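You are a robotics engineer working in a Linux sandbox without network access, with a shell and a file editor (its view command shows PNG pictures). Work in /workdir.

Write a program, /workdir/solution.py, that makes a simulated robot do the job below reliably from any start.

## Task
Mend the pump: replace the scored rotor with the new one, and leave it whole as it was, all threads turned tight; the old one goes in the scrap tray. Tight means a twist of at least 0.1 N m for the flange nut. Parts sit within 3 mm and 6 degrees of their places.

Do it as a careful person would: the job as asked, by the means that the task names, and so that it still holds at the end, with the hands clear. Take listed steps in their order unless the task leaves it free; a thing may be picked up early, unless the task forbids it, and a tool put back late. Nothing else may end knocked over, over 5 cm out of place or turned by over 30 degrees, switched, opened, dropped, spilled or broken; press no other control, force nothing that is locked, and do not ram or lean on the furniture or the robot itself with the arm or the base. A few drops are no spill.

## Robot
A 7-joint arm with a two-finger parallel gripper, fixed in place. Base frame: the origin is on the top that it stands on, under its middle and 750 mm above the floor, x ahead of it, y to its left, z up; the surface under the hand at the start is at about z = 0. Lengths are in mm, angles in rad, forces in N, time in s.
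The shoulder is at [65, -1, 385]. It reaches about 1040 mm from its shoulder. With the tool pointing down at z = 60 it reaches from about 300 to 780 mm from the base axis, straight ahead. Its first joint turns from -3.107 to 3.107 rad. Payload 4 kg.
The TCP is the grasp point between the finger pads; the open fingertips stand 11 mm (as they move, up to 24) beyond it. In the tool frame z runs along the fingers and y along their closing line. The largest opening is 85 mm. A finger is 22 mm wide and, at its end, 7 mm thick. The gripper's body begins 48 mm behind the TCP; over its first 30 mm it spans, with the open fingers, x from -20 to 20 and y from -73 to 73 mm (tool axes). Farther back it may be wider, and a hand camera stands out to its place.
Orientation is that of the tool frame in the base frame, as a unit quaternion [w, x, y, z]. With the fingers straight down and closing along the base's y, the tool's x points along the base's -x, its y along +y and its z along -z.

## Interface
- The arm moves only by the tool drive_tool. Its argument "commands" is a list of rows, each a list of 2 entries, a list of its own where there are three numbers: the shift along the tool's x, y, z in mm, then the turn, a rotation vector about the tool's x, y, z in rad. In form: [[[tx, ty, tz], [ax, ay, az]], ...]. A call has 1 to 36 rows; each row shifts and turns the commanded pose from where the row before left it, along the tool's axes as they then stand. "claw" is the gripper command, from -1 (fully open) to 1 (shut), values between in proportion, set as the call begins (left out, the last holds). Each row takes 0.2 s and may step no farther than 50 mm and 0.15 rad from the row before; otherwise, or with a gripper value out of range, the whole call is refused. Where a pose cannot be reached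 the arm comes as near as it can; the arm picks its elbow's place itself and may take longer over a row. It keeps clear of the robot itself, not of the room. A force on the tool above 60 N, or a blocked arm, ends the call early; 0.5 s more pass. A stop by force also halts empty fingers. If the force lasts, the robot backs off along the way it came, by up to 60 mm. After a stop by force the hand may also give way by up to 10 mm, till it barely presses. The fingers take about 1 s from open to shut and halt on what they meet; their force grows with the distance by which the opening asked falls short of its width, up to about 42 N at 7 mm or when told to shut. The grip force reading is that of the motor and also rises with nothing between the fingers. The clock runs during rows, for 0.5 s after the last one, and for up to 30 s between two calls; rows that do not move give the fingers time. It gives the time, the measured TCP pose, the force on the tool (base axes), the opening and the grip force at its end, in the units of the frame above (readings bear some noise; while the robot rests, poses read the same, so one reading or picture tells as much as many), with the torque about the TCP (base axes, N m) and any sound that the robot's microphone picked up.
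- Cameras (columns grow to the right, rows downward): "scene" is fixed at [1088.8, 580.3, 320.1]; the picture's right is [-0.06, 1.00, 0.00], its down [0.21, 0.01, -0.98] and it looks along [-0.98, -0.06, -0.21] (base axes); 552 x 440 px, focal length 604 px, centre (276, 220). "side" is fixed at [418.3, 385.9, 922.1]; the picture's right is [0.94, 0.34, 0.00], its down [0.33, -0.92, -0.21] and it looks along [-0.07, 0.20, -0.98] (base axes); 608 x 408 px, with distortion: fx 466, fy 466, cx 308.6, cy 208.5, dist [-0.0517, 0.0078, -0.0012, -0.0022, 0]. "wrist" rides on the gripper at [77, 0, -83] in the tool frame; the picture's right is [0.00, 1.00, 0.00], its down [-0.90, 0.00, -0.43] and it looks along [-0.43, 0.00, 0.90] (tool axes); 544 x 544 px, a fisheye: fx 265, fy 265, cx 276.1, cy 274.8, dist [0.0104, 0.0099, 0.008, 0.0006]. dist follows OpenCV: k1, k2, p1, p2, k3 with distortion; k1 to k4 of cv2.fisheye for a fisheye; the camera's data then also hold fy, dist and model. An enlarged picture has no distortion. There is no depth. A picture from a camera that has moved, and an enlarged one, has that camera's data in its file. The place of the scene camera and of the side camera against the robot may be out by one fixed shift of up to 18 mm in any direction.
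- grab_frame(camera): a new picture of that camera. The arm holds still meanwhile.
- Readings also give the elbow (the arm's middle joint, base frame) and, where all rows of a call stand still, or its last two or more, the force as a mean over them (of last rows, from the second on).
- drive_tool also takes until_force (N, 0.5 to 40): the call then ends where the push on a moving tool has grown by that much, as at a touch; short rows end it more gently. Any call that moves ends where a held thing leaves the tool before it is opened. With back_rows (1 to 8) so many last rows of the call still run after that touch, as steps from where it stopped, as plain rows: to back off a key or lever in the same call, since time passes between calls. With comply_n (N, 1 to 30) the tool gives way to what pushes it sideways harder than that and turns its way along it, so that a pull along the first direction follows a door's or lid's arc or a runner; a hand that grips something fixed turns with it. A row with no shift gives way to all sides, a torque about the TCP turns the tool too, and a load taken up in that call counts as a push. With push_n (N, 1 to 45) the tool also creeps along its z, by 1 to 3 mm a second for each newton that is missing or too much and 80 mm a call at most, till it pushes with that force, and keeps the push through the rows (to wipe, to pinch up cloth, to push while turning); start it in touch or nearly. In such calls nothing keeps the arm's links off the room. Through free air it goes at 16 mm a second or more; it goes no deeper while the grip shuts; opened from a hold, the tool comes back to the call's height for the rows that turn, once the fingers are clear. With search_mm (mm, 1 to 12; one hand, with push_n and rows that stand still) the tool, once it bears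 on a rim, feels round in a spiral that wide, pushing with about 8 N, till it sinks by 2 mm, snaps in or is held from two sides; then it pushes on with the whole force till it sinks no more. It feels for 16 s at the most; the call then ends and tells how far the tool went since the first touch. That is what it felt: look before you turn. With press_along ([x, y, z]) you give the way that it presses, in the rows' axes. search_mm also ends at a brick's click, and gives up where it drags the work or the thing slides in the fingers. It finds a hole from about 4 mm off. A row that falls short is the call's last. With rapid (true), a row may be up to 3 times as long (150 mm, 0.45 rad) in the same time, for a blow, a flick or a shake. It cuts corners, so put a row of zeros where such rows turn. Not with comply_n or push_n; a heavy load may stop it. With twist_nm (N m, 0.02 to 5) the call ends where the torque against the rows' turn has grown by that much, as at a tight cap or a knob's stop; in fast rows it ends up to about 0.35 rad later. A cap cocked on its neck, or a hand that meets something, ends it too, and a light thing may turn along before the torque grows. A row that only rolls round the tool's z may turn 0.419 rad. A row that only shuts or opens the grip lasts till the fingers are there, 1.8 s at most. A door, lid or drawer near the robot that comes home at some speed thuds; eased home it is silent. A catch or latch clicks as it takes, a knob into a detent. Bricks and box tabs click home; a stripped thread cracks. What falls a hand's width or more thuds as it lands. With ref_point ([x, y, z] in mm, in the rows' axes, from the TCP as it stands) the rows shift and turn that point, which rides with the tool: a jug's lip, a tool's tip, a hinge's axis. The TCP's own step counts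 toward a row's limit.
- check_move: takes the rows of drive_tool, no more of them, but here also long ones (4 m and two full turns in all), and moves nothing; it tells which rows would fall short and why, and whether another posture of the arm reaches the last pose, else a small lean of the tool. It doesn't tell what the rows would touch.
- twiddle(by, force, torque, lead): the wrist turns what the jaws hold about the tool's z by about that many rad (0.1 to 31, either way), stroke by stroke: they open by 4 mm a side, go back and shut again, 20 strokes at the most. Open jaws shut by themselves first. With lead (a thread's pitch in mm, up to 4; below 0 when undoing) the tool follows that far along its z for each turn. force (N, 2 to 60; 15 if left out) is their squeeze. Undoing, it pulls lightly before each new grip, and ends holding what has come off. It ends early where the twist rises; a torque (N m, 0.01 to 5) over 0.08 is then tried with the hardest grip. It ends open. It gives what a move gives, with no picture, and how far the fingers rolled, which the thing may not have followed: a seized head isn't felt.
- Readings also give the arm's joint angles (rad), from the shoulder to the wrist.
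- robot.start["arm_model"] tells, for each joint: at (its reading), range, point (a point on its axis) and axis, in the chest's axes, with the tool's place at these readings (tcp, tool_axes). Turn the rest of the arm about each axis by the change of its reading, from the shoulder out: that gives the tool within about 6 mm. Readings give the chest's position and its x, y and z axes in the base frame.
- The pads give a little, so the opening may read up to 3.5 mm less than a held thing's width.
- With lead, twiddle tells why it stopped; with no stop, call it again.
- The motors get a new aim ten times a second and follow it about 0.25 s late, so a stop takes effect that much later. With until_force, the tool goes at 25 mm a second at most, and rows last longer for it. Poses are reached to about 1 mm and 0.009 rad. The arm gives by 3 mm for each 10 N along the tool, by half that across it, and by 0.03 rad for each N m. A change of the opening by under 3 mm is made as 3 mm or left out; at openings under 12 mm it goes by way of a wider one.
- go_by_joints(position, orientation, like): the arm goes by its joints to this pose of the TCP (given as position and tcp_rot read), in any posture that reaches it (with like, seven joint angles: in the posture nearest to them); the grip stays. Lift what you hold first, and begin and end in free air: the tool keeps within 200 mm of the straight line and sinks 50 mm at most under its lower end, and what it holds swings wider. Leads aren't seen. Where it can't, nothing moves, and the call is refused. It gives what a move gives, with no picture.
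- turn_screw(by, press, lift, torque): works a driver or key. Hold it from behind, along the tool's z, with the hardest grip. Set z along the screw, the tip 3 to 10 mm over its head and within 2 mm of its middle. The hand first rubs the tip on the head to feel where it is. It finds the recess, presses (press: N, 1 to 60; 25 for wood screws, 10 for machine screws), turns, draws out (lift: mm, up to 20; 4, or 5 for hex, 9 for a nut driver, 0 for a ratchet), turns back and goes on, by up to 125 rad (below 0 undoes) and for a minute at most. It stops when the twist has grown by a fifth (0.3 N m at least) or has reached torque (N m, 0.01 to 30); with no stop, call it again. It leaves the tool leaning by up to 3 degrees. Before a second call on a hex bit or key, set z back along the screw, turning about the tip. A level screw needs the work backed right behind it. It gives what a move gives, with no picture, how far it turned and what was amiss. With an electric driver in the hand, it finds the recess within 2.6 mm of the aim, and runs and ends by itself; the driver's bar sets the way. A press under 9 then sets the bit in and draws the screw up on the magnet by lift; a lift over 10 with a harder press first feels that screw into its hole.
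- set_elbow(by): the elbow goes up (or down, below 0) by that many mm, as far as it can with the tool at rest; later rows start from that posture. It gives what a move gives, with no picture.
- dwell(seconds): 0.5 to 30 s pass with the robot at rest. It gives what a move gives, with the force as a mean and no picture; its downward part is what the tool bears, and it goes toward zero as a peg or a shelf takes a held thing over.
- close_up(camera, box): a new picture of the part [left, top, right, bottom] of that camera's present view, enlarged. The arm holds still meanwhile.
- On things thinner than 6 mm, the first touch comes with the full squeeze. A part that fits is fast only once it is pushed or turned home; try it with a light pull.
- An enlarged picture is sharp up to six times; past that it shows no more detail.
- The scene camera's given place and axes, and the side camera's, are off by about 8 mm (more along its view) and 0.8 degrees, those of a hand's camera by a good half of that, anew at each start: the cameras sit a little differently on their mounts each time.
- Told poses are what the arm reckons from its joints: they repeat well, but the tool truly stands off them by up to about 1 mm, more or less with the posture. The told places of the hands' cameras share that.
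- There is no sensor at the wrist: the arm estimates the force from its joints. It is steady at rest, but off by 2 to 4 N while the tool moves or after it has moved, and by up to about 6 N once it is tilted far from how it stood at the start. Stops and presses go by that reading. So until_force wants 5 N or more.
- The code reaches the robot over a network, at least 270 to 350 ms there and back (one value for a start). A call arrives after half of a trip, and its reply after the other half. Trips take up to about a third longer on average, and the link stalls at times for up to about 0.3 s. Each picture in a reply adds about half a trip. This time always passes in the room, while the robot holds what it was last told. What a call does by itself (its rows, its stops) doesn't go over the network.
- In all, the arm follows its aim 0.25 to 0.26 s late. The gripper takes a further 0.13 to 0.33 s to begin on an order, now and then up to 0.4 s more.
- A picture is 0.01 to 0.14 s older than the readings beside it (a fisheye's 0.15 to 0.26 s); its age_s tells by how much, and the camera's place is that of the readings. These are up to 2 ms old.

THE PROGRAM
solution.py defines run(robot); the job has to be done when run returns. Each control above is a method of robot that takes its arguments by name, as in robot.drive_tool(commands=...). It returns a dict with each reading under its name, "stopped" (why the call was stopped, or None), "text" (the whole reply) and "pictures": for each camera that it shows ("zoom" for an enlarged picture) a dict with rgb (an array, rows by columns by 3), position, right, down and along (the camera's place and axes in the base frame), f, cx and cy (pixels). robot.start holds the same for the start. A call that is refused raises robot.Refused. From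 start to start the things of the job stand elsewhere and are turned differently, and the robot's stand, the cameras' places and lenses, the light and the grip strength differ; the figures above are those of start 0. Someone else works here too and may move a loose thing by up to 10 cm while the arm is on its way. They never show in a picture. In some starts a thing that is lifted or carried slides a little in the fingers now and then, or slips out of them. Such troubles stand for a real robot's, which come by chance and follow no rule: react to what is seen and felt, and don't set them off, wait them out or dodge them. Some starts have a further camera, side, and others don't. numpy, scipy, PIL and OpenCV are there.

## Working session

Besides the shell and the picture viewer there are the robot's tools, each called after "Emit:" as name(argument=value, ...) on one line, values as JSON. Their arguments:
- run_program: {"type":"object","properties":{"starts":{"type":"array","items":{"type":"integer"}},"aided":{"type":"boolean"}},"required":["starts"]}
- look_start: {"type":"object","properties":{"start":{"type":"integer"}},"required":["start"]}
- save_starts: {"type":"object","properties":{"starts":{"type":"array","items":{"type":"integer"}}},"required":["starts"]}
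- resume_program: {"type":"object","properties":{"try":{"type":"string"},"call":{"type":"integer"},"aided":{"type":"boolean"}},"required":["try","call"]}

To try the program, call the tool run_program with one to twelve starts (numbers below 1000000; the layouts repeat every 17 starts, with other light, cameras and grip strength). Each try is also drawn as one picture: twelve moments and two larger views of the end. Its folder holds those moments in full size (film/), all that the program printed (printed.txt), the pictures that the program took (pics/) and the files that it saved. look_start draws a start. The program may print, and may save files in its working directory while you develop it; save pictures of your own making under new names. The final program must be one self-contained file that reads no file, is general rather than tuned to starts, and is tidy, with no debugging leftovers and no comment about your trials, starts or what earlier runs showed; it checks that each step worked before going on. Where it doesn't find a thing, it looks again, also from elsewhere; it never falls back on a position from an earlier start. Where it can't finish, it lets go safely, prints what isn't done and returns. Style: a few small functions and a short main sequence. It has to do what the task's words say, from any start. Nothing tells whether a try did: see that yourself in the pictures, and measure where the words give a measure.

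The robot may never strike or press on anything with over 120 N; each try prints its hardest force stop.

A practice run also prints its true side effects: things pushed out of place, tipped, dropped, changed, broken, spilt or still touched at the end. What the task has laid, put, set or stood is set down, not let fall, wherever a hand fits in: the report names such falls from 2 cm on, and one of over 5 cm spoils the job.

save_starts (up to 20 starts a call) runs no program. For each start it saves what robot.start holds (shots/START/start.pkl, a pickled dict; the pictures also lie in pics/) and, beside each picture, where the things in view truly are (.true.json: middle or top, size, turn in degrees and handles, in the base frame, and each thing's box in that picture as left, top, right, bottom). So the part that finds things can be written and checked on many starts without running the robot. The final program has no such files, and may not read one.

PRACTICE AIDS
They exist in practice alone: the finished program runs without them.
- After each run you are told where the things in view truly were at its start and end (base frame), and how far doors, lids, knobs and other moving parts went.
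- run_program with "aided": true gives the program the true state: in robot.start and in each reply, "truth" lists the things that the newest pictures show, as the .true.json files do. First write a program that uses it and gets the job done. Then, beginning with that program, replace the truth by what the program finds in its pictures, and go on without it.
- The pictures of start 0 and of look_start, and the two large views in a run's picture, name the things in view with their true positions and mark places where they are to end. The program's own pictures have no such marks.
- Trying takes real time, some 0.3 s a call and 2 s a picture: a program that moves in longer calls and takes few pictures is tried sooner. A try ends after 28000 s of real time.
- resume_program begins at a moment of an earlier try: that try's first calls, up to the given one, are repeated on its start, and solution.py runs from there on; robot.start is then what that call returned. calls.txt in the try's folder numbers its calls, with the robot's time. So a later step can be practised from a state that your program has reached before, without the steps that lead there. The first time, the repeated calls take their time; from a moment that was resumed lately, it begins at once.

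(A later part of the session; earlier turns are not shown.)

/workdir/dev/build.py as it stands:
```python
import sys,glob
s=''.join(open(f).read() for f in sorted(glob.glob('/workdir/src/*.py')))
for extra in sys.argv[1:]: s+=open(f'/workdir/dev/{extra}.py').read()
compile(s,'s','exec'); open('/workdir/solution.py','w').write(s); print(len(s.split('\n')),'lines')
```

```bash
cd /workdir; python3 dev/build.py; cat solution.py | head -620
```

```text
1219 lines
"""Mend the pump: swap the scored rotor for the new one, guided by the hand camera.

Lengths are in mm and poses are 4 x 4 matrices in the base frame. A part's origin is the middle
of its foot and its z axis points up. Parts are found by fitting their edges to pictures.
"""
from collections import namedtuple
from contextlib import suppress

import cv2
import numpy as np
from numpy.lib.stride_tricks import sliding_window_view
from numpy.linalg import inv, norm
from scipy.optimize import least_squares
from scipy.spatial import KDTree
from scipy.spatial.transform import Rotation

UP = np.array([0.0, 0.0, 1.0])


# ---------------------------------------------------------------- geometry

def pose(place=(0, 0, 0), turn=(0, 0, 0)):
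    """The pose with this origin and this rotation vector."""
    matrix = np.eye(4)
    matrix[:3, :3], matrix[:3, 3] = cv2.Rodrigues(np.array(turn, float))[0], place
    return matrix


def shift(x=0.0, y=0.0, z=0.0):
    return pose((x, y, z))


def spin(angle):
    return pose(turn=(0, 0, angle))


def tip(angle):
    return pose(turn=(0, angle, 0))


def apply(matrix, points):
    return np.asarray(points) @ matrix[:3, :3].T + matrix[:3, 3]


def turn_of(matrix):
    return Rotation.from_matrix(matrix[:3, :3]).as_rotvec()


def wrap(angle, folds=1):
    """The smallest angle that looks the same on a thing with so many like sides."""
    return ((angle * folds + np.pi) % (2 * np.pi) - np.pi) / folds


def yaw_of(matrix):
    """The direction in which the x axis points, taken from the y axis so that a lean is ignored."""
    return np.arctan2(-matrix[0, 1], matrix[1, 1])


def levelled(matrix):
    return pose(matrix[:3, 3]) @ spin(yaw_of(matrix))


def on_table(matrix):
    return shift(z=-matrix[2, 3]) @ levelled(matrix)


def tilt_of(matrix):
    return np.arccos(np.clip(matrix[2, 2], -1, 1))


def apart(a, b):
    """The level distance between two poses."""
    return norm(a[:2, 3] - b[:2, 3])


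def unit(vectors):
    return vectors / norm(vectors, axis=-1, keepdims=True)


# ---------------------------------------------------------------- shapes

def circle(radius, x=0.0, y=0.0, corners=48):
    angles = np.linspace(0, 2 * np.pi, corners, endpoint=False)
    return np.c_[x + radius * np.cos(angles), y + radius * np.sin(angles)]


def hull(*outlines):
    return cv2.convexHull(np.vstack(outlines).astype(np.float32))[:, 0].astype(float)


def slab(x, y, radius):
    """A rectangle with these half sides and round corners."""
    return hull(*(circle(radius, i * (x - radius), j * (y - radius), 16)
                  for i in (-1, 1) for j in (-1, 1)))


def inset(outline, by):
    sides = unit(np.roll(outline, -1, 0) - outline)
    before = np.roll(sides, 1, 0)
    mitre = (sides + before) / (1 + (sides * before).sum(1))[:, None]
    return outline + by * mitre[:, ::-1] * [-1, 1]


def trace(outline, z, spacing):
    """Evenly spaced points on a level outline, each followed by the line's direction."""
    sides = np.roll(outline, -1, 0) - outline
    ends = np.cumsum(norm(sides, axis=1))
    along = np.arange(spacing / 2, ends[-1], spacing)
    side = np.searchsorted(ends, along)
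    ways = unit(sides)[side]
    points = (outline + sides)[side] - ways * (ends[side] - along)[:, None]
    return np.c_[points, np.full(len(side), z), ways, np.zeros(len(side))]


class Shape:
    """Prisms (outline, foot, top, chamfer) and lines (outline, z), with so many like sides."""

    def __init__(self, folds, prisms, lines=()):
        self.folds, self.prisms = folds, prisms
        self.radius = max(norm(prism[0], axis=1).max() for prism in prisms)
        self.height = max(prism[2] for prism in prisms)
        self.size = np.hypot(self.radius, self.height / 2)
        self.spacing = self.radius ** 0.6 / 5
        lines = list(lines)
        for outline, foot, top, chamfer in prisms:
            lines += [(outline, foot), (outline, top - chamfer)]
            lines += [(inset(outline, chamfer), top)] if chamfer else []
        self.rims = np.vstack([trace(outline, z, self.spacing) for outline, z in lines])
        self.corner = np.array([-self.radius, -self.radius, 0]) - 1
        self.solid = np.zeros([int(4 * self.radius) + 5] * 2 + [int(2 * self.height) + 5], bool)
        for outline, foot, top, chamfer in prisms:
            face = np.zeros(self.solid.shape[:2], np.uint8)
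            cells = 2 * (inset(outline, 0.6) - self.corner[:2])
            cv2.fillPoly(face, [np.round(cells[:, ::-1]).astype(np.int32)], 1)
            self.solid[face > 0, int(2 * foot) + 3:int(2 * top) + 2] = True

    def contains(self, points):
        cells = np.clip(2 * (points - self.corner) + 0.5, 0, np.array(self.solid.shape) - 1)
        return self.solid[tuple(np.moveaxis(cells.astype(int), -1, 0))]

    def edges(self, eye):
        """The points, with their directions, on the edges that are seen from this place."""
        found = [self.rims]
        for outline, foot, top, chamfer in self.prisms:
            sides = unit(np.roll(outline, -1, 0) - outline)
            faces = (sides[:, ::-1] * [1, -1] * (eye[:2] - outline)).sum(1) > 0
            sharp = (sides * np.roll(sides, 1, 0)).sum(1) < 0.7
            corners = outline[(faces != np.roll(faces, 1)) | (faces & sharp)]
            levels = np.arange(foot + self.spacing / 2, top - chamfer, self.spacing)
            found += [[*corner, z, *UP] for corner in corners for z in levels]
        edges = np.vstack(found)
        steps = 1 + 1.6 * self.size * np.linspace(0, 1, 30)[:, None, None] ** 1.6
        edges = edges[~self.contains(edges[:, :3] + steps * unit(eye - edges[:, :3])).any(0)]
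        return edges[:, :3], edges[:, 3:]

    def footing(self, where):
        """The point under the shape's middle at the height of its lowest edge."""
        lowest = apply(where, self.rims[:, :3])[:, 2].min()
        return np.r_[apply(where, UP * self.height / 2)[:2], lowest]

    def turns(self, tilts):
        """Rotations with these tilts that stand for all others to about a quarter of a radian."""
        spins = np.arange(0, 2 * np.pi / self.folds, 0.13 * self.size / self.radius)
        return [spin(way) @ tip(tilt) @ spin(angle) for tilt in tilts for angle in spins
                for way in np.linspace(0, 2 * np.pi, int(1 + 25 * np.sin(tilt)), endpoint=False)]


def polar(radius_at, corners):
    angles = np.linspace(0, 2 * np.pi, corners, endpoint=False)
    return radius_at(angles)[:, None] * circle(1, corners=corners)


def lobes(angle):
    return 18.5 - 2.9 * np.cos(6 * angle) + 0.3 * np.cos(12 * angle) + 0.15 * np.cos(18 * angle)


def teeth(angle, wider=0.0):
    """The ring's inside: seven round teeth, one of them on the x axis."""
    off = wrap(angle, 7)
    half_chord = np.sqrt(np.maximum((7.1 - wider) ** 2 - (26.1 * np.sin(off)) ** 2, 0))
    return np.where(half_chord > 0, 26.1 * np.cos(off) - half_chord, np.inf).clip(0, 25.25 + wider)


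def nut_prisms(x=0.0, z=0.0):
    hexagon = circle(7.47, corners=6)[:, ::-1] * [-1, 1]
    return [(circle(8.6, x), z, z + 1.4, 0), (hexagon + [x, 0], z + 2.5, z + 11, 0.5)]


STUDS = (-50, 50)
ROTOR_SEAT, CAVITY_FLOOR, BODY_TOP, COVER_TOP, STUD_TOP, TRAY_FLOOR = 13, 21, 36, 45, 53.5, 4
PITCH, NUT_HANG = 1.25, 28.3

LOZENGE = hull(circle(39.9, corners=96), *(circle(13, x) for x in STUDS))
PLATE = (slab(84, 48, 1), 0, 5, 0.7)
NUT = Shape(6, nut_prisms(), [(circle(4.4), 11), (circle(3.8), 10.5), (circle(4.4), 0)])
COVER = Shape(2, [(LOZENGE, 0, 9, 0.8), (circle(16), 10.7, 24.8, 1)],
              [(circle(11.9), 24.8), (circle(7.25), 24.8), (circle(7.25), 0)]
              + [(circle(4.8, x), z) for x in STUDS for z in (0, 9)])
ROTOR = Shape(6, [(circle(6.4), 0, 8, 0), (polar(lobes, 120), 8.6, 22.2, 0.6), (circle(7), 22.2, 65.2, 0)])
RING = Shape(7, [(circle(30.7), 0, 1, 0)],
             [(polar(teeth, 210), 0.2), (polar(lambda angle: teeth(angle, 0.8), 210), 1)])
BODY = Shape(2, [PLATE] + [(LOZENGE, 5, top, 0) for top in range(BODY_TOP, 10, -6)]
             + [(circle(4, x), BODY_TOP, STUD_TOP, 0.8) for x in STUDS]
             + [(circle(6, x, y), 5, 10.5, 0) for x in (-72, 72) for y in (-36, 36)])
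PUMP = Shape(2, [PLATE, (LOZENGE, 5, COVER_TOP, 0.8), (circle(16), 46.7, 60.8, 1), (circle(7), 61, 78.2, 0)]
             + [prism for x in STUDS for prism in nut_prisms(x, COVER_TOP)], [(circle(11.9), 60.8)])
TRAY = Shape(2, [(slab(60, 65, 10), 0, 31, 0)])

# Colours, as bounds on green / red and on blue / green.
BRASS, BROWN = ((0.66, 0), (1.1, 0.64)), ((0.33, 0), (0.66, 0.76))
STEEL, STEEL_OR_BLUE = ((0.83, 0.78), (1.17, 1.17)), ((0.83, 0.78), (9, 9))
RED = ((0, 0.7), (0.55, 9))

# How far a fit may shift and turn a guess.
LOOSE, LEVEL = (5, 5, 5, 0.1, 0.1, 0.2), (5, 5, 1e-3, 1e-5, 1e-5, 0.2)


class Part:
    """A thing to be found, and its pose as last seen.

    The fingers close to the first of its widths, or to the last if it is upside down, and reach
    down to its shoulder. On a flat top it comes to rest at one of its tilts; against other things
    it may lie at any tilt short of its tumble.
    """

    def __init__(self, name, shape, colour, widths=(), shoulder=0.0, tilts=(0,), tumble=0.0, play=LOOSE):
        self.name, self.shape, self.colour, self.play = name, shape, colour, play
        self.widths, self.shoulder, self.tilts, self.tumble = widths, shoulder, tilts, tumble
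        self.where = None

    @property
    def upturned(self):
        return self.where[2, 2] < -0.8

    @property
    def width(self):
        return self.widths[-1 if self.upturned else 0]

    def middle(self):
        return apply(self.where, UP * self.shape.height / 2)

    def footing(self):
        return self.shape.footing(self.where)


# ---------------------------------------------------------------- pictures

CAMERA = (77, 0, 83)
SURE, LIKELY = 0.6, 0.5
MOUNT_PLAY = (4, 3, 7, 0.008, 0.008, 0.008)
Fit = namedtuple('Fit', 'where share edges')


def finger_reach(opening):
    """How far the fingertips stand beyond the TCP."""
    return 24.6 - 13.6 * (opening / 85) ** 2.6


def in_hand(points, opening):
    """Which points, given in the hand's frame, lie within its fingers or its body."""
    x, side, back = points[..., 0], abs(points[..., 1]), points[..., 2] + finger_reach(opening) + 1
    gap = side - opening / 2
    fingers = (back > 0) & (gap > -0.7) & (gap < 9 + 0.6 * back) & (abs(x) < 12.5 + back / 8)
    return fingers | ((back > 68) & (side < 75) & (x > -45) & (x < 110))


def edge_field(rgb):
    """Colour gradients as complex numbers, squared so that either side may be the brighter."""
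    soft = cv2.GaussianBlur(np.sqrt(rgb.astype(np.float32) + 8), (0, 0), 0.9)
    slope = cv2.Sobel(soft, -1, 1, 0) + 1j * cv2.Sobel(soft, -1, 0, 1)
    return ((slope / 8) ** 2).sum(2).astype(np.complex64)


def is_table(rgb):
    red, green, blue = np.moveaxis(rgb + 5.0, -1, 0)
    return (green ** 2 > 1.13 * red * blue) & (green > red) & (green > 0.92 * blue) & (green < 1.5 * blue)


def has_colour(rgb, colour):
    ratios = (rgb[..., 1:] + 5.0) / (rgb[..., :2] + 5.0)
    return ((ratios > colour[0]) & (ratios < colour[1])).all(-1) & (rgb.max(-1) > 40) & ~is_table(rgb)


def blur(mask, cells):
    return cv2.GaussianBlur(mask.astype(np.float32), (0, 0), cells)


def sample(image, pixels):
    return cv2.remap(image, pixels.astype(np.float32), None, cv2.INTER_LINEAR)


class View:
    """A picture of the hand camera, with the hand's pose and the error of the camera's mount."""

    def __init__(self, picture, tool, opening, mount):
        self.picture, self.rgb, self.tool, self.opening = picture, picture['rgb'], tool, opening
        self.told = pose((apply(tool, CAMERA) + picture['position']) / 2)
        self.told[:3, :3] = np.transpose([picture[axis] for axis in ('right', 'down', 'along')])
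        self.field = edge_field(self.rgb)[..., None].view(np.float32)
        self.floor = -np.inf
        self.remount(mount)

    def remount(self, mount):
        seat = self.tool @ shift(*CAMERA)
        camera = seat @ pose(mount[:3], mount[3:]) @ inv(seat) @ self.told
        self.eye, self.to_camera = camera[:3, 3], inv(camera)

    def project(self, points):
        lens, local = self.picture, apply(self.to_camera, points)
        off_axis = norm(local[..., :2], axis=-1, keepdims=True) + 1e-9
        angle = np.arctan2(off_axis, local[..., 2:])
        if lens.get('model') == 'fisheye':
            radius = angle * np.polyval([*lens['dist'][::-1], 1], angle ** 2)
        else:
            radius = np.tan(np.minimum(angle, 1.5))
        return local[..., :2] / off_axis * radius * lens['f'] + [lens['cx'], lens['cy']]

    def shows(self, points):
        """Which points lie in the picture and the lens's circle, above the floor, not behind the hand."""
        pixels = self.project(points)
        shown = ((pixels > 3) & (pixels < np.array(self.rgb.shape[1::-1]) - 4)).all(-1)
        shown &= (unit(points - self.eye) @ self.to_camera[2, :3] > 0.46) & (points[..., 2] > self.floor)
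        eye, rays = apply(inv(self.tool), self.eye), (points - self.eye) @ self.tool[:3, :3]
        for x in (12, 4, -4, -12):
            part_way = (x - eye[0]) / np.minimum(rays[..., :1], -1e-6)
            shown &= (part_way[..., 0] > 1) | ~in_hand(eye + part_way * rays, self.opening)
        return shown

    def scale(self, point):
        """Pixels for each mm at this point."""
        return self.picture['f'] / norm(point - self.eye)

    def plan(self, points, step):
        """The colours at a grid of points with this step."""
        soft = blur(self.rgb, max(0.4 * step * self.scale(points.mean((0, 1))), 0.1))
        return sample(soft, self.project(points))

    def at_level(self, points, z):
        """Where the lines of sight through these points meet a level."""
        rays = points - self.eye
        return self.eye + rays * (z - self.eye[2]) / rays[..., 2:]

    def outline(self, shape, where):
        """The shape's edges that this picture shows, evenly spread, as points and directions."""
        points, ways = shape.edges(apply(inv(where), self.eye))
        placed = apply(where, points)
        shown = np.flatnonzero(self.shows(placed))
        cells = np.round(self.project(placed[shown]) / self.scale(where[:3, 3]) / shape.spacing)
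        shown = shown[np.unique(cells @ [1, 1j], return_index=True)[1]]
        return points[shown], ways[shown]

    def match(self, shape, where, reach):
        """Pairs the shape's edge points with the picture's edges that lie within reach of them."""
        points, ways = self.outline(shape, where)
        if len(points) < 10:
            return np.zeros((0, 3)), np.zeros((0, 2)), np.zeros((0, 2)), 10
        pixels = self.project(apply(where, points))
        across = unit(self.project(apply(where, points + 0.01 * ways)) - pixels)[:, ::-1] * [1, -1]
        scale = self.scale(where[:3, 3])
        span = max(reach * scale, 1.2)
        offsets = np.arange(-np.ceil(span), np.ceil(span) + 0.1, 0.5)
        field = sample(self.field, pixels[:, None] + offsets[:, None] * across[:, None]) @ [1, 1j]
        power = (field * (across @ [1, -1j])[:, None] ** 2).real
        left, mid, right = (np.sqrt(power.clip(0))[:, i:len(offsets) - 2 + i] for i in range(3))
        peaks = (mid > left) & (mid >= right) & (mid > 0.07) & (power > 0.8 * abs(field))[:, 1:-1]
        merit = peaks * np.minimum(mid, 0.4) * np.exp(-2 * (offsets[1:-1] / span) ** 2)
        best = np.arange(len(points)), merit.argmax(1)
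        bend = np.minimum(left[best] - 2 * mid[best] + right[best], -1e-6)
        offset = offsets[best[1] + 1] + (left[best] - right[best]) / bend / 4
        found = (merit[best] > 0) & (abs(offset) < span)
        targets = pixels + offset[:, None] * across
        return points[found], targets[found], across[found] / scale, len(points)


def grid(middle, half, step):
    """A level square of points round the middle; rows run along y and columns along x."""
    line = step * np.arange(-half, half + 1)
    return np.dstack([*np.meshgrid(line, line), np.zeros((len(line),) * 2)]) + middle


def search(views, shape, turns, footings, span):
    """Slides the shape, in each rotation, over level squares; gives the most promising poses."""
    step = shape.size / 20
    slide, margin = int(span / step) + 1, 32
    tallest = max((np.ptp(shape.rims[:, :3] @ turn[2, :3]) for turn in turns), default=0)
    heights, matches = 3 * step * np.arange(tallest / step / 3 + 1), []
    for footing in footings:
        layers = [grid(footing + height * UP, slide + margin, step) for height in heights]
        fields = np.array([[edge_field(view.plan(layer, step)) for layer in layers] for view in views])
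        stacks = sliding_window_view(fields / (abs(fields) + 0.1), (2 * slide + 1,) * 2, (2, 3))
        for turn in turns:
            guess = pose(footing - shape.footing(turn)) @ turn
            score = np.zeros((2 * slide + 1,) * 2)
            for view, stack in zip(views, stacks):
                points, ways = view.outline(shape, guess)
                if len(points) < 10:
                    continue
                ends = apply(guess, [points, points + 0.01 * ways])
                layer = abs(ends[0, :, 2:] - footing[2] - heights).argmin(1)
                spots = (view.at_level(ends, footing[2] + heights[layer, None]) - footing)[..., :2]
                cells = np.clip(np.round(spots[0] / step).astype(int) + margin, 0, 2 * margin)
                weights = -(unit(spots[1] - spots[0]) @ [1, -1j]).astype(np.complex64) ** 2
                score += np.tensordot(weights, stack[layer, cells[:, 1], cells[:, 0]], 1).real / len(points)
            row, column = np.unravel_index(score.argmax(), score.shape)
            matches.append((score.max(), shift((column - slide) * step, (row - slide) * step) @ guess))
    matches.sort(key=lambda match: -match[0])
    return [where for _, where in matches[:int(5 + 2.5 * len(matches) ** 0.5)]]


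def fit(views, shape, where, play, reach):
    """Refines a pose within the play of its three shifts and turns; gives the share confirmed too."""
    play, change = np.array(play, float), np.zeros(6)

    def misses(by):
        now = where @ pose(by[:3], by[3:])
        return np.concatenate([((view.project(apply(now, points)) - targets) * across).sum(1)
                               for view, (points, targets, across, _) in zip(views, matches)])

    for radius in np.geomspace(reach, 0.35, 10):
        matches = [view.match(shape, where @ pose(change[:3], change[3:]), radius) for view in views]
        miss = misses(change)
        slopes = np.array([(misses(change + 1e-4 * axis) - miss) / 1e-4 for axis in np.eye(6)])
        weighted = slopes * 3000 / (len(miss) + 1) / (1 + (2.5 * miss / radius) ** 2)
        change -= np.linalg.solve(weighted @ slopes.T + np.diag(play ** -2),
                                  weighted @ miss + change / play ** 2)
    edges = sum(match[3] for match in matches)
    return Fit(where @ pose(change[:3], change[3:]), sum(len(match[0]) for match in matches) / edges, edges)


def coloured(view, part, where):
    """Whether the picture shows the part's colour at that pose."""
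    points = view.outline(part.shape, where)[0] * [0.85, 0.85, 1]
    if len(points) < 10:
        return False
    return has_colour(sample(view.rgb, view.project(apply(where, points))[None]), part.colour).mean() > 0.25


def recognise(views, part, guesses):
    """The pose near any of these guesses that explains most, and the share of its edges confirmed."""
    for reach, keep in ((part.shape.size / 7, 5), (part.shape.size / 20, 1)):
        fits = [fit(views, part.shape, where, part.play, reach) for where in guesses]
        fits = sorted((found for found in fits if coloured(views[-1], part, found.where)),
                      key=lambda found: found.edges * (0.35 - found.share))[:keep]
        guesses = [found.where for found in fits]
    return fits[0][:2] if fits else (None, 0)


def likely_places(view, part):
    """Blobs of the part's colour, of about its size and with table round them, best first."""
    points = grid([*view.eye[:2], 10], 200, 3)
    rgb, shown, cells = view.plan(points, 3), view.shows(points), part.shape.radius / 5
    mask, table = has_colour(rgb, part.colour) & shown, is_table(rgb)
    blobs = blur(mask, cells) - blur(mask, 2 * cells)
    merit = blobs * (0.1 + 2 * blur(table, 1.4 * cells) - blur(table, cells)) ** 2
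    peaks = merit == cv2.dilate(merit, np.ones((int(1.5 * cells) * 2 + 1,) * 2))
    peaks &= (blobs > 0.05) & (blur(table, cells + 14) > 0.2)
    places, merits = points[peaks], merit[peaks]
    if part.where is not None:
        merits = merits / (100 + norm(places - part.footing(), axis=1)) ** 2
    return places[np.argsort(-merits)]


def solve_mount(views, sightings):
    """The error of the camera's mount that makes these sightings of the shut pump agree."""
    points = PUMP.rims[::8, :3]
    seen = [view.project(apply(where, points)) for view, where in zip(views, sightings)]

    def misses(x):
        where = pose((x[6], x[7], 0), (0, 0, x[8]))
        for view in views:
            view.remount(x[:6])
        errors = [(view.project(apply(where, points)) - pixels) / view.scale(where[:3, 3])
                  for view, pixels in zip(views, seen)]
        return np.r_[np.ravel(errors) / np.sqrt(len(points)), 0.1 * x[:6] / MOUNT_PLAY]

    start = np.r_[np.zeros(6), sightings[0][:2, 3], yaw_of(sightings[0])]
    x = least_squares(misses, start, x_scale='jac').x
    return x[:6], pose((x[6], x[7], 0), (0, 0, x[8])), norm(misses(x)) / np.sqrt(len(views))


# ---------------------------------------------------------------- the hand

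FLIP = pose(turn=(np.pi, 0, 0))
STILL = [[0, 0, 0], [0, 0, 0]]

# The post on the robot's stand is in the arm's way beyond this azimuth; this posture leans away from it.
LEFTMOST, POSTURE = 1.4, np.array([-0.4, 0.5, -0.7, 1.5, 0.3, 1.1, -0.2])


class Mishap(Exception):
    """A step went wrong; another try may mend it."""


def down(place, heading, lean=0.0):
    """The hand pointing down with its camera toward the heading and its wrist leaning away."""
    return pose(place) @ spin(heading) @ tip(-lean)


class Hand:
    """The arm. The hand's frame sits at the TCP, with z back up the fingers and x toward the camera."""

    def __init__(self, robot):
        self.robot, self.mount = robot, np.zeros(6)
        self.load, self.grasp, self.held_width, self.strength = None, None, 0, 30
        model = robot.start['arm_model']
        joints = np.array(model['point'])
        self.shoulder = joints[0] * [1, 1, 0] + robot.start['chest position']
        self.arm_length = norm(joints[3] - joints[1]) + norm(joints[5] - joints[3])
        self.wrist = UP * norm(joints[5] - model['tcp'])
        self.note(robot.start)
        self.aim = self.tool
        self.lens = View(robot.start['pictures']['wrist'], self.tool, self.opening, self.mount)

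    def note(self, reply):
        """Takes in the readings of a reply and notices a lost load."""
        turn = Rotation.from_quat(np.roll(reply['tcp_rot'], -1)).as_rotvec()
        self.tool = pose(reply['position'], turn) @ FLIP
        if reply['stopped']:
            self.aim = self.tool
        self.reading, self.opening, self.joints = reply, reply['width'], reply['joint angles']
        if self.load:
            self.load.where = self.tool @ self.grasp
            if self.opening < self.held_width - 6:
                self.load, self.aim = None, self.tool
                raise Mishap('it slipped out of the fingers')
        return reply

    def azimuth(self, place):
        return np.arctan2(place[1] - self.shoulder[1], place[0] - self.shoulder[0])

    def reaches(self, target):
        """Whether the elbow and the last joint allow this pose."""
        wrist = apply(target, self.wrist)
        out, roll = wrist - self.shoulder, wrap(yaw_of(target) - self.azimuth(wrist))
        return norm(out[:2]) > 260 and norm(out) < self.arm_length - 12 and abs(roll) < 2.9

    def rows_to(self, target, step):
        """Rows along a straight line, turning the way round that the last joint allows."""
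        start, line = self.aim, target[:3, 3] - self.aim[:3, 3]
        turn = wrap(yaw_of(target) - yaw_of(start))
        if abs(turn) > 0.3:
            here, there = self.azimuth(start[:3, 3]), self.azimuth(target[:3, 3])
            roll = self.joints[6] + wrap(yaw_of(start) - here - self.joints[6])
            turn = wrap(yaw_of(target) - there) - roll + wrap(there - here)
        lean = turn_of(inv(spin(turn) @ start) @ target)
        count = int(max(norm(line) / step, (abs(turn) + norm(lean)) / 0.14)) + 1
        path = [pose(start[:3, 3] + part * line) @ spin(part * turn) @ pose(-start[:3, 3]) @ start
                @ pose(turn=part * lean) @ FLIP for part in np.linspace(0, 1, count + 1)]
        steps = [inv(before) @ after for before, after in zip(path, path[1:])]
        return [[step[:3, 3].tolist(), turn_of(step).tolist()] for step in steps]

    def go(self, target, step=35, touch=0, dodges=3):
        """Moves to a pose. Given a force of touch, it stops at that and tells whether it did."""
        rows = self.rows_to(target, step) + [STILL] * (0 if touch else 2)
        options = {'until_force': touch} if touch else {}
        self.aim = target
        for first in range(0, len(rows), 36):
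            reply = self.note(self.robot.drive_tool(commands=rows[first:first + 36], **options))
            if "robot's body" in reply['text'] and dodges and not self.wound_up():
                self.unwind()
                return self.go(target, step, touch, dodges - 1)
            if reply['stopped'] and touch:
                return True
            if reply['stopped']:
                raise Mishap(reply['stopped'])
        lag = inv(target) @ self.tool
        if norm(lag[:3, 3]) > 8 + touch / 2:
            self.aim = self.tool
            raise Mishap('the arm fell short')
        if not touch:
            self.aim = target @ pose(0.4 * lag[:3, 3], 0.4 * turn_of(lag))
        return False

    def wound_up(self):
        """Whether leaning work has left the elbow swung to the side or the wrist flipped."""
        return max(abs(self.joints[2]), abs(self.joints[4])) > 1.2 or self.joints[5] < -0.6

    def unwind(self):
        """Brings the elbow up and clear of the robot's stand, at the same pose of the hand."""
        azimuth = self.azimuth(self.tool[:3, 3])
        like = (POSTURE + [azimuth, 0, 0, 0, 0, 0, wrap(yaw_of(self.tool) - azimuth)]).tolist()
        position, orientation = self.reading['position'], self.reading['tcp_rot']
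        with suppress(self.robot.Refused):
            self.note(self.robot.go_by_joints(position=position, orientation=orientation, like=like))
        self.aim = self.tool

    def jaws(self, opening):
        return self.note(self.robot.drive_tool(commands=[STILL], claw=1 - 2 * min(opening, 85) / 85))

    def open(self, opening):
        self.load = None
        self.jaws(opening)

    def hold(self, part):
        """Shuts the fingers on a part and notes how it lies in them."""
        self.strength = self.jaws(0)['grip_force']
        if not part.width - 3 < self.opening < part.width + 6:
            self.open(self.opening + 12)
            raise Mishap('the fingers missed it')
        self.load, self.grasp, self.held_width = part, inv(self.tool) @ part.where, self.opening

    def twiddle(self, by, **options):
        """Turns a nut on its thread; gives the reason for stopping, if any."""
        reply = self.note(self.robot.twiddle(by=by, lead=PITCH * np.sign(by), force=30, **options))
        self.aim = self.tool
        return reply['stopped'] or ''

    def tighten(self):
        """Turns a nut on; tells whether it now bears, without turning, a torque that suits the grip."""
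        torque = float(np.clip(0.006 * self.strength, 0.14, 0.24))
        for by in (31, 1):
            if 'torque' not in self.twiddle(by, torque=torque):
                break
            if self.reading['fingers rolled'] < 0.15:
                return True
        return False

    def look(self, point=None, radius=0):
        """A picture: the whole view, or the part within a radius of a point, enlarged."""
        self.note(self.robot.dwell(seconds=0.6))
```

```bash
cd /workdir; sed -n 620,930p solution.py
```

```text
        self.note(self.robot.dwell(seconds=0.6))
        if point is None:
            reply = self.robot.grab_frame(camera='wrist')
        else:
            self.lens.remount(self.mount)
            point = apply(self.lens.tool @ inv(self.tool), point)
            size = np.array(self.lens.rgb.shape[1::-1])
            half = np.clip(radius * self.lens.scale(point), 45, size.min() / 3)
            middle = np.clip(self.lens.project(point), half, size - half)
            box = np.r_[middle - half, middle + half].astype(int).tolist()
            reply = self.robot.close_up(camera='wrist', box=box)
        return View(next(iter(reply['pictures'].values())), self.tool, self.opening, self.mount)

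    def check_load(self):
        """Looks at how the held part lies in the fingers now."""
        part = self.load
        view = self.look(part.middle(), part.shape.size + 8)
        turns = [self.tool @ tip(angle) @ self.grasp for angle in (-0.3, -0.15, 0, 0.15, 0.3)]
        footings = [part.footing() + z * UP for z in (-4, 0, 4)]
        where, share = recognise([view], part, turns + search([view], part.shape, turns, footings, 8))
        if share < LIKELY:
            raise Mishap('it cannot be made out in the fingers')
        part.where, self.grasp = where, inv(self.tool) @ where


# ---------------------------------------------------------------- the bench

LEVELS = (0, TRAY_FLOOR, BODY_TOP, COVER_TOP)


def sits(part, seat):
    return norm(part.where[:3, 3] - seat[:3, 3]) < 3 and tilt_of(part.where) < 0.07


class Bench:
    """What is known of the job. The pump's frame has x along the studs and free table toward -y."""

    def __init__(self, hand):
        self.hand, self.heading, self.failed = hand, yaw_of(hand.tool), []
        self.table = grid(hand.shoulder * [1, 1, 0], 200, 4)
        self.bare = np.zeros(self.table.shape[:2], bool)
        self.pump = Part('pump', PUMP, STEEL_OR_BLUE)
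        self.ring = Part('outer ring', RING, STEEL, play=LEVEL)
        self.tray = Part('scrap tray', TRAY, RED, play=LEVEL)
        self.cover = Part('cover', COVER, STEEL, (32, 80), 12, (0, np.pi), 1.1)
        self.old = Part('scored rotor', ROTOR, BROWN, (14,), 32.5, (0, 0.6, 1.85), 2.6)
        self.new = Part('new rotor', ROTOR, STEEL, (14,), 32.5, (0, 0.6, 1.85), 2.6)
        self.nuts = [Part(f'nut {number}', NUT, BRASS, (13,), 3.8, (0, 1.8, np.pi), 3) for number in (1, 2)]

    def others(self, part):
        things = [self.tray, self.cover, self.old, self.new, *self.nuts]
        return [thing for thing in things if thing is not part and thing.where is not None]

    def obstacles(self, part):
        """Points on the edges of all known things but this one."""
        things = [(thing.shape, thing.where) for thing in self.others(part)] + [(BODY, self.pump.where)]
        return np.vstack([apply(where, shape.rims[:, :3]) for shape, where in things])

    def travel(self, target):
        """Goes up, across and down to a pose, high enough to clear what lies on the way."""
        hand, load = self.hand, self.hand.load
        start, clear = hand.tool, 0
        if self.pump.where is not None and apart(start, target) > 3:
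            points, path = self.obstacles(load), np.linspace(start[:2, 3], target[:2, 3], 40)
            width = load.shape.radius + 18 if load else 70
            near = norm(points[:, None, :2] - path, axis=2).min(1) < width
            hang = max(end[2, 3] - load.shape.footing(end @ hand.grasp)[2] if load else 30
                       for end in (start, target))
            clear = points[near, 2].max(initial=35) + 7 + max(hang, 28)

        def corner(end):
            levels = np.linspace(max(start[2, 3], target[2, 3], clear), max(end[2, 3], clear), 8)
            poses = [shift(z=level - end[2, 3]) @ end for level in levels]
            return next(filter(hand.reaches, poses), poses[-1])

        for stop in (corner(start), corner(target), target):
            if not np.allclose(stop, hand.tool, atol=np.array([0.02, 0.02, 0.02, 1.5])):
                hand.go(stop, step=15 if load else 40)

    def lookout(self, place, height=330):
        """A pose high over a place, drawn in toward the robot as far as its reach asks."""
        out = (place - self.hand.shoulder) * [1, 1, 0]
        place = self.hand.shoulder * [1, 1, 0] + unit(out) * np.clip(norm(out), 350, 560)
        return down(place + height * UP, self.heading)

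    def vantage(self, place, back):
        """A pose for a close look at a place, so far back toward the camera's side."""
        target = down([*place[:2], 135], self.heading) @ shift(x=back)
        if self.hand.reaches(target):
            return target
        return down([*place[:2], 10], self.hand.azimuth(place), 0.5) @ shift(x=back - 40, z=130)

    def survey(self):
        """Takes a whole picture and notes where it shows bare table."""
        view = self.hand.look()
        shown = view.shows(self.table) & (norm(self.table - view.eye, axis=-1) < 1.8 * view.eye[2])
        self.bare[shown] = is_table(view.plan(self.table, 4))[shown]
        return view

    def two_views(self, point, radius):
        """Enlarged pictures of a point from two sides, with the fingers out of the way."""
        views = []
        for back in (60, 0):
            self.travel(self.vantage(point, back))
            if self.hand.opening < 80:
                self.hand.open(85)
            views.append(self.hand.look(point, radius))
        return views

    def mistaken(self, part, where):
        """Whether this is the pose of a look-alike: the part's twin or, for the cover, the pump's body."""
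        if part.shape is COVER:
            return BODY.contains(apply(inv(self.pump.where) @ where, 4 * UP))
        return any(other.shape is part.shape and apart(other.where, where) < 6 for other in self.others(part))

    def pick_out(self, views, part, turns, footings, span):
        """Recognises a part among the results of a search, and takes no look-alike for it."""
        guesses = search(views, part.shape, turns, footings, span) + [part.where] * (part.where is not None)
        where, share = recognise(views, part, [guess for guess in guesses if not self.mistaken(part, guess)])
        if share and part.shape is COVER:  # Its outline is the same from either face.
            where, share = recognise(views, part, [where, where @ shift(z=9) @ FLIP])
        return (None, 0) if share and self.mistaken(part, where) else (where, share)

    def examine(self, part, needed):
        """Looks closely where the part should be; notes its pose and tells whether it is there."""
        shape = part.shape
        views = self.two_views(part.middle(), shape.size + 8)
        if sits(part, self.pump.where @ shift(z=ROTOR_SEAT)):
            for view in views:
                view.floor = BODY_TOP - 4
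        turns = [part.where @ turn for turn in shape.turns([0])]
        where, share = self.pick_out(views, part, turns, [part.footing()], 8)
        if share > needed:
            part.where = levelled(where) if tilt_of(where) < 0.05 else where
        return share > needed

    def look_round(self, part):
        """Seeks the part round its noted place: at rest, then in the pump, then lying anyhow."""
        shape, place, best = part.shape, part.footing() * [1, 1, 0], LIKELY
        views = self.two_views(place + 30 * UP, shape.size + 50)
        askew = shape.turns(np.arange(0.25, part.tumble, 0.25))
        trials = [(shape.turns(part.tilts), [place + z * UP for z in LEVELS], 50),
                  (askew, [place + z * UP for z in range(0, 70, 12)], 50)]
        if shape is ROTOR and apart(part.where, self.pump.where) < 70:
            cavity = [apply(self.pump.where, z * UP) for z in (ROTOR_SEAT, CAVITY_FLOOR)]
            trials.insert(1, (shape.turns([0]) + askew, cavity, 20))
        for turns, footings, span in trials:
            where, share = self.pick_out(views, part, turns, footings, span)
            if share > best:
                part.where, best = where, share
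            if best > SURE:
                return

    def sightings(self, part, lookouts):
        """Poses at which the part seems to be, as seen from one high pose after another."""
        shape = part.shape
        turns, levels = shape.turns(part.tilts), LEVELS[::2] if part.tumble else [0]
        for lookout in lookouts:
            self.travel(lookout)
            for place in likely_places(self.survey(), part)[:6]:
                self.travel(lookout)
                view = self.hand.look(place, shape.size + 35)
                footings = [view.at_level(place, z + shape.height / 3) * [1, 1, 0] + z * UP for z in levels]
                where, share = self.pick_out([view], part, turns, footings, 10 + shape.size / 2)
                if share > LIKELY and view.shows(apply(where, UP * shape.height / 2)[None]).all():
                    if 280 < norm((where[:3, 3] - self.hand.shoulder)[:2]) < 950:
                        yield where

    def confirm(self, part, doubt=False):
        """Whether the part is at or near its noted place. One that may have tumbled is sought first."""
        if not doubt and tilt_of(part.where) < 0.2 and self.examine(part, SURE):
            return True
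        self.look_round(part)
        return self.examine(part, LIKELY)

    def locate(self, part, doubt=False):
        """Finds a part: about where it was last, else anywhere on the table."""
        if self.hand.wound_up():
            self.travel(self.lookout(apply(self.pump.where, (-150, -250, 0))))
            self.hand.unwind()
        if part.where is not None and self.confirm(part, doubt):
            return
        places = apply(self.pump.where, [(-100, 0, 0), (60, -120, 0), (-250, -60, 0), (-60, -280, 0)])
        for where in self.sightings(part, map(self.lookout, places)):
            part.where = where
            if self.confirm(part):
                return
        raise Mishap('it is nowhere to be seen')

    def free_spots(self, wish, room):
        """Places on the free side; first those with so much room, near a wish in the pump's frame."""
        reach = norm((self.table - self.hand.shoulder)[..., :2], axis=-1)
        local = apply(inv(self.pump.where), self.table)
        usable = (reach > 380) & (reach < 670) & (local[..., 1] < 0)
        spots, taken = self.table[usable], KDTree(self.obstacles(self.hand.load)[:, :2])
        clear = 4 * cv2.distanceTransform(self.bare.astype(np.uint8), cv2.DIST_L2, 5)[usable]
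        clear = np.minimum(clear, taken.query(spots[:, :2])[0])
        order = (norm(local[usable] - wish, axis=1) + 30 * np.maximum(room - clear, 0)).argsort()
        return spots[order][clear[order] > 30]

# ---------------------------------------------------------------- handling parts

def grasp_pose(part, back, side):
    """The hand, with these z and y axes, holding the part by what stands above its shoulder."""
    axis, target = part.where[:3, 2], np.eye(4)
    target[:3, :3] = np.transpose([np.cross(side, back), side, back])
    slant = np.arccos(np.clip(back @ axis, -1, 1))
    corner = apply(part.where, UP * part.shoulder) + max(11 - 14 * slant, -5) * np.cross(axis, side)
    target = pose(corner) @ target @ shift(11, 0, finger_reach(part.width))
    tips = [(x, y, -finger_reach(part.width)) for x in (-11, 11) for y in (-part.width, part.width)]
    sunk = part.footing()[2] + 1.5 - apply(target, tips)[:, 2].min()
    return target @ shift(z=max(sunk, 0) / back[2])


def grasps_along(bench, part):
    """Grasps along the part's axis, if that is steep enough, those near the usual heading first."""
    axis, folds = part.where[:3, 2], part.shape.folds
    sides = [(part.where @ spin(2 * np.pi * fold / folds))[:3, 0] for fold in range(folds)]
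    grasps = [grasp_pose(part, axis * np.sign(axis[2]), side) for side in sides if abs(axis[2]) > 0.8]
    return sorted(grasps, key=lambda at: abs(wrap(yaw_of(at) - bench.heading)))


def grasps_across(part, backs):
    """Grasps across the part's axis from these directions, first with the camera toward its top."""
    axis = part.where[:3, 2]
    return [grasp_pose(part, back, unit(np.cross(back, axis))) @ spin(half)
            for half in (0, np.pi) for back in backs if back is UP or -0.35 < back @ axis < 0.99]


def grasp_choices(bench, part):
    """Grasps in order of merit: along the part's axis, from straight above, leaning, off centre."""
    if part.shape is COVER and part.upturned:
        turns = [half + skew for skew in (0, -0.3, 0.3) for half in (0, np.pi)]
        return [part.where @ shift(z=4.5) @ FLIP @ spin(turn) @ tip(0.5) for turn in turns]
    along = grasps_along(bench, part)
    above = grasps_across(part, [UP]) if abs(part.where[2, 2]) < 0.99 else []
    leans = [down(UP, way, lean)[:3, 2] for lean in (0.3, 0.55) for way in np.arange(8) * np.pi / 4]
    off_centre = [at @ spin(turn) @ shift(x, 0, z) for z in (0, 3) for x in (-4, 4, -8, 8)
                  for turn in (0, -0.35, 0.35) for at in along]
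    return along + above + grasps_across(part, leans) + off_centre


def clashes(points, at, width):
    """How many points are in the way of the hand as it shuts to a width or opens from it."""
    local = apply(inv(at), points)
    return (in_hand(local, width) | in_hand(local, width + 13)).sum()


def plan_grasp(bench, part, grasps):
    """The first of the grasps in reach that has not failed, is clear and keeps to the free side."""
    points, to_pump = bench.obstacles(part), inv(bench.pump.where)
    limit = max(apply(to_pump, part.footing())[1] + 35, 100)

    def drawbacks(at):
        failures = sum(np.allclose(at, old, atol=np.array([0.25, 0.25, 0.25, 10])) for old in bench.failed)
        overhang = apply(to_pump @ at, [(110, 0, 83), (0, 0, 250)])[:, 1].max() - limit
        return 30 * failures + clashes(points, at, part.width) + max(overhang, 0)

    grasps = list(filter(bench.hand.reaches, grasps))
    if not grasps:
        raise Mishap('it is out of reach')
    return min(grasps, key=drawbacks)


def approach(bench, part, grasps):
    """Brings the open fingers round the part, noting on the way where the table is free."""
    hand, target = bench.hand, plan_grasp(bench, part, grasps)
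    bench.survey()
    bench.failed.append(target)
    hand.open(part.width + 13)
    bench.travel(target @ shift(z=35))
    if hand.go(target, step=5, touch=10):
        raise Mishap('the fingers met something on the way down')
    return bench.failed.pop()


def take(bench, part, preferred=()):
    bench.failed.append(approach(bench, part, [*preferred, *grasp_choices(bench, part)]))
    bench.hand.hold(part)
    bench.failed.pop()


def resting_pose(hand, place, heading, lean):
    """The hand with this heading and lean, its load just resting on a place."""
    attitude = down((0, 0, 0), heading, lean)
    return pose(place - hand.load.shape.footing(attitude @ hand.grasp)) @ attitude


def set_down(bench, target, back_off=0):
    """Lowers the load till it bears, lets go and draws back so far along the fingers."""
    hand = bench.hand
    bench.travel(shift(z=35) @ target)
    if hand.go(shift(z=10) @ target, step=5, touch=10):
        raise Mishap('something is in the way of setting it down')
    hand.go(shift(z=-7) @ target, step=1.5, touch=6)
    hand.open(hand.opening + 14)
    if back_off:
        hand.go(hand.tool @ shift(z=back_off), step=4)


def put_aside(bench):
    """Sets the load on free table, turned as near to upright as the hand can lean."""
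    hand, load, points = bench.hand, bench.hand.load, bench.obstacles(bench.hand.load)
    slant = np.arctan2(hand.grasp[0, 2], hand.grasp[2, 2])
    wish, room, lean, skew, back_off = (20, -230, 0), 80, min(abs(slant), 1.15), 0, 0
    if abs(slant) < 0.2:
        along = np.clip(apply(inv(bench.pump.where), load.footing())[0], -50, 50)
        wish, room, lean = (1.6 * along, -90, 0), max(load.shape.radius + 12, 45), slant
    elif -2.6 < slant < 0:  # It points away from the camera: lay it down to be taken the other way round.
        lean = 0
    elif load.shape is COVER and slant > 2:  # Stand it on one end and draw the fingers from under it.
```

```bash
cd /workdir; sed -n 930,1220p solution.py
```

```text
    elif load.shape is COVER and slant > 2:  # Stand it on one end and draw the fingers from under it.
        lean, skew, back_off = 1.45, 0.3, 75
    for spot in bench.free_spots(wish, room):
        heading = hand.azimuth(spot) + skew if lean > 0.2 else bench.heading
        target = resting_pose(hand, apply(down(spot, heading), (0.6 * back_off, 0, 0)), heading, lean)
        if hand.reaches(target @ shift(z=back_off)) and not clashes(points, target, hand.opening):
            return set_down(bench, target, back_off)
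    raise Mishap('there is no free table to set it on')


def free_hand(bench):
    """Puts aside what is held. If that fails, lowers it where it is till it bears, and lets go."""
    hand = bench.hand
    try:
        if hand.load:
            put_aside(bench)
    except Mishap:
        if hand.load:
            hand.go(shift(z=-hand.load.footing()[2] - 7) @ hand.tool, step=3, touch=6)
            hand.open(hand.opening + 14)


def line_up(bench, seat, height):
    """Holds the load so high over its seat; gives the hand's pose at which it will be seated."""
    hand = bench.hand
    turn = bench.heading + yaw_of(hand.grasp) - yaw_of(seat)
    seat = seat @ spin(turn - wrap(turn, hand.load.shape.folds))
    bench.travel(shift(z=height) @ seat @ inv(hand.grasp))
    hand.check_load()
    if tilt_of(hand.grasp) > 0.2:
        raise Mishap('it has tipped in the fingers')
    target = seat @ inv(hand.grasp)
    hand.go(shift(z=height) @ target)
    return target


def insert(bench, part, seat, height):
    """Takes a part and pushes it home from above; one that can't be held straight is stood up."""
    hand = bench.hand
    take(bench, part)
    if tilt_of(hand.grasp) > 0.2:
        return put_aside(bench)
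    for _ in range(3):
        target = line_up(bench, seat, height)
        hand.go(shift(z=-13) @ target, step=1.5, touch=18)
        if part.where[2, 3] < seat[2, 3] + 2:
            return hand.open(part.width + 14)
    raise Mishap('it does not go home')


def pursue(bench, part, done=lambda: True, step=None):
    """Repeats a step, looking for the part afresh each time, until it is seen to be done."""
    mishaps, doubt = 0, False
    for _ in range(24):
        try:
            free_hand(bench)
            bench.locate(part, doubt)
            if done():
                return
            doubt = False
            step()
        except Mishap as mishap:
            print(f'{part.name}: {mishap}')
            mishaps, doubt = mishaps + 1, True
            if mishaps == 8:
                break
    raise Mishap(f'the {part.name} did not get to its place')


# ---------------------------------------------------------------- the job's steps

def face_pump(bench, guess):
    """Looks down on the pump and turns the hand to work from its free side."""
    hand, pump = bench.hand, bench.pump
    bench.travel(bench.lookout(guess[:3, 3], 380))
    view = hand.look(apply(guess, 40 * UP), 140)
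    where, share = bench.pick_out([view], pump, PUMP.turns([0]), [guess[:3, 3] * [1, 1, 0]], 40)
    if share < LIKELY:
        raise Mishap('it is not where it seemed to be')
    view = hand.look()
    turned = [on_table(where) @ spin(half) for half in (0, np.pi)]
    sides = [apply(at, grid((0, -190, 0), 20, 5)) for at in turned]
    free = [is_table(view.plan(side, 5))[view.shows(side)].mean() for side in sides]
    pump.where = turned[int(free[1] > free[0])]
    bench.heading = yaw_of(pump.where) - np.pi / 2
    bench.travel(bench.lookout(where[:3, 3], 380))


def calibrate_camera(bench):
    """Looks at the pump from several poses, to learn its true pose and the camera's."""
    hand, pump, views, sightings = bench.hand, bench.pump, [], []
    stations = [(-40, 260, 0), (0, 200, 2.8), (0, 125, 2.8), (0, 125, 1.4), (45, 125, 0), (-45, 125, 0)]
    for before, (x, z, turn) in enumerate(stations):
        bench.travel(down(apply(pump.where, (x, 0, z)), bench.heading + turn))
        view = hand.look(apply(pump.where, 40 * UP), 110)
        footings = [pump.footing() + level * UP for level in (-10, 0, 10)]
        where, share = recognise([view], pump, search([view], PUMP, [pump.where], footings, 30))
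        if share > SURE:
            views.append(view)
            sightings.append(where)
            pump.where = on_table(where)
        if len(views) < before:
            raise Mishap('it cannot be made out from near')
    for _ in range(3):
        mount, where, spread = solve_mount(views, sightings)
        sightings = [fit([view], PUMP, where, (5, 5, 5, 0.005, 0.005, 0.05), 2).where for view in views]
    if spread > 1:
        raise Mishap('the looks at it do not agree')
    hand.mount, pump.where, bench.heading = mount, where, yaw_of(where) - np.pi / 2


def find_pump(bench):
    """Seeks the pump from high up, swinging round if need be, and makes sure of it from near."""
    hand, pump = bench.hand, bench.pump
    high, axis = shift(z=380 - hand.tool[2, 3]) @ hand.tool, pose(hand.shoulder)
    swings = np.minimum([0, -0.5, 0, 0.5, -0.3, -1, 0.3, 1], LEFTMOST - hand.azimuth(high[:3, 3]))
    for guess in bench.sightings(pump, [axis @ spin(swing) @ inv(axis) @ high for swing in swings]):
        try:
            face_pump(bench, guess)
            calibrate_camera(bench)
            break
        except Mishap as mishap:
            print(f'{pump.name}: {mishap}')
    else:
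        raise Mishap('the pump is nowhere to be seen')
    bench.cover.where, bench.old.where = pump.where @ shift(z=BODY_TOP), pump.where @ shift(z=ROTOR_SEAT)
    for nut, x in zip(bench.nuts, STUDS):
        nut.where = pump.where @ shift(x, 0, COVER_TOP)


def find_rotor_and_tray(bench):
    for part in (bench.new, bench.tray):
        pursue(bench, part)


def on_stud(bench, nut):
    centred = any(apart(nut.where, bench.pump.where @ shift(x)) < 2 for x in STUDS)
    return centred and nut.where[2, 3] > COVER_TOP - 2 and tilt_of(nut.where) < 0.2


def take_off(bench, part):
    """Takes a nut or the cover off the pump and stands it on the table."""
    hand = bench.hand

    def step():
        if part.shape is NUT and on_stud(bench, part):
            approach(bench, part, grasps_along(bench, part))
            if 'come off' not in hand.twiddle(-31):
                part.where = shift(z=hand.tool[2, 3] - NUT_HANG - part.where[2, 3]) @ part.where
                return
            part.where = hand.tool @ shift(z=-NUT_HANG) @ spin(np.pi / 2)
            hand.hold(part)
            hand.go(shift(z=6) @ hand.tool)
            hand.check_load()
        else:
            take(bench, part)
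        put_aside(bench)

    pursue(bench, part, lambda: part.where[2, 3] < 2.5 and tilt_of(part.where) < 0.07, step)


def take_off_nuts(bench):
    for nut in bench.nuts:
        take_off(bench, nut)


def take_off_cover(bench):
    take_off(bench, bench.cover)


def scrap_old_rotor(bench):
    """Sets the scored rotor in the tray, the hand leaning so as to reach that far."""
    hand, rotor, tray = bench.hand, bench.old, bench.tray

    def step():
        heading = hand.azimuth(tray.footing())
        leaning = grasps_across(rotor, [down(UP, heading, 0.5)[:3, 2]])[:1]
        take(bench, rotor, leaning if tilt_of(rotor.where) < 0.2 else [])
        bench.travel(down(tray.footing() + 115 * UP, heading, 0.5) @ shift(x=-30))
        view = hand.look(tray.footing(), 200)
        where, share = recognise([view], tray, search([view], TRAY, TRAY.turns([0]), [tray.footing()], 110))
        if share < LIKELY:
            raise Mishap('the tray is not where it was')
        tray.where = where
        place = apply(down(where[:3, 3], heading), (-12, 0, TRAY_FLOOR))
        set_down(bench, resting_pose(hand, place, heading, 0.5))

    def done():
        if apart(rotor.where, bench.pump.where) > 60:
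            bench.locate(tray)
        inside = abs(apply(inv(tray.where), rotor.footing())) < (55, 60, TRAY_FLOOR + 4)
        return inside.all()

    pursue(bench, rotor, done, step)


def meshing_seat(bench):
    """The pose in which a rotor meshes with the outer ring as that now lies."""
    pump, ring = bench.pump.where, bench.ring
    bench.travel(bench.vantage(pump[:3, 3], -45))
    view = bench.hand.look(apply(pump, UP * BODY_TOP), 40)
    guesses = search([view], RING, RING.turns([0]), [apply(pump, UP * (BODY_TOP - 1))], 5)
    where, share = recognise([view], ring, guesses)
    if share > LIKELY:
        ring.where = where
    if ring.where is None:
        raise Mishap('the outer ring cannot be made out')
    local = inv(pump) @ ring.where
    meshing_side = np.pi if local[0, 3] > 0 else 0
    return pump @ shift(z=ROTOR_SEAT) @ spin(wrap(yaw_of(local) - meshing_side, 7) * 7 / 6)


def fit_new_rotor(bench):
    def step():
        seat = meshing_seat(bench)
        bench.locate(bench.new)
        insert(bench, bench.new, seat, 28)

    pursue(bench, bench.new, lambda: sits(bench.new, bench.pump.where @ shift(z=ROTOR_SEAT)), step)


def fit_cover(bench):
    seat = bench.pump.where @ shift(z=BODY_TOP)
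    pursue(bench, bench.cover, lambda: sits(bench.cover, seat), lambda: insert(bench, bench.cover, seat, 48))


def start_nut(bench, nut, stud):
    """Takes a loose nut and sets it on the end of a stud; tells whether it is ready to be turned."""
    hand = bench.hand
    take(bench, nut)
    if tilt_of(hand.grasp) > 0.2:
        return put_aside(bench)
    target = line_up(bench, stud, 14)
    if norm(hand.grasp[:2, 3]) > 1.5 or tilt_of(hand.grasp) > 0.08:
        raise Mishap('it is off the axis of the fingers')
    if not hand.go(shift(z=3) @ target, step=0.7, touch=5):
        raise Mishap('it did not meet the stud')
    hand.load = None
    return True


def fit_nut(bench, nut, x):
    """Runs a nut down its stud and tightens it; one that jams short of the cover comes off again."""
    hand, stud, tight = bench.hand, bench.pump.where @ shift(x, 0, COVER_TOP), False

    def step():
        nonlocal tight
        if tight:
            tight = False
            return take_off(bench, nut)
        if on_stud(bench, nut):
            approach(bench, nut, grasps_along(bench, nut))
        elif not start_nut(bench, nut, stud):
            return
        tight = hand.tighten()
        nut.where = shift(z=max(hand.tool[2, 3] - NUT_HANG - COVER_TOP, 0)) @ stud

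    pursue(bench, nut, lambda: tight and sits(nut, stud), step)


def fit_nuts(bench):
    for nut, x in zip(bench.nuts, STUDS):
        fit_nut(bench, nut, x)


def clear_hand(bench):
    """Sets down whatever is still held and lifts the hand away."""
    try:
        free_hand(bench)
        bench.hand.go(shift(z=max(220 - bench.hand.tool[2, 3], 1)) @ bench.hand.tool)
    except Mishap as mishap:
        print(f'The hand is not clear: {mishap}')


STEPS = [find_pump, find_rotor_and_tray, take_off_nuts, take_off_cover, scrap_old_rotor,
         fit_new_rotor, fit_cover, fit_nuts]


def run(robot):
    bench, to_do = Bench(Hand(robot)), list(STEPS)
    try:
        while to_do:
            to_do[0](bench)
            to_do.pop(0)
        print('The pump is mended.')
    except (Mishap, robot.Refused) as trouble:
        names = ', '.join(step.__name__.replace('_', ' ') for step in to_do)
        print(f'Stopped, as {trouble}. Not done: {names}.')
    clear_hand(bench)
```

```bash
cd /workdir; tail -c 200 src/e_bench.py | cat -A | tail -4; head -3 src/f_job.py | cat -A | cut -c1-80; tail -c 100 src/d_hand.py | cat -A | tail -3; head -3 src/e_bench.py | cat -A | cut -c1-80; cat dev/build.py
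```

```text
lear = np.minimum(clear, taken.query(spots[:, :2])[0])$
        order = (norm(local[usable] - wish, axis=1) + 30 * np.maximum(room - clear, 0)).argsort()$
        return spots[order][clear[order] > 30]$
$
# ---------------------------------------------------------------- handling part
$
cannot be made out in the fingers')$
        part.where, self.grasp = where, inv(self.tool) @ where$
$
$
# ---------------------------------------------------------------- the bench$
$
import sys,glob
s=''.join(open(f).read() for f in sorted(glob.glob('/workdir/src/*.py')))
for extra in sys.argv[1:]: s+=open(f'/workdir/dev/{extra}.py').read()
compile(s,'s','exec'); open('/workdir/solution.py','w').write(s); print(len(s.split('\n')),'lines')
```

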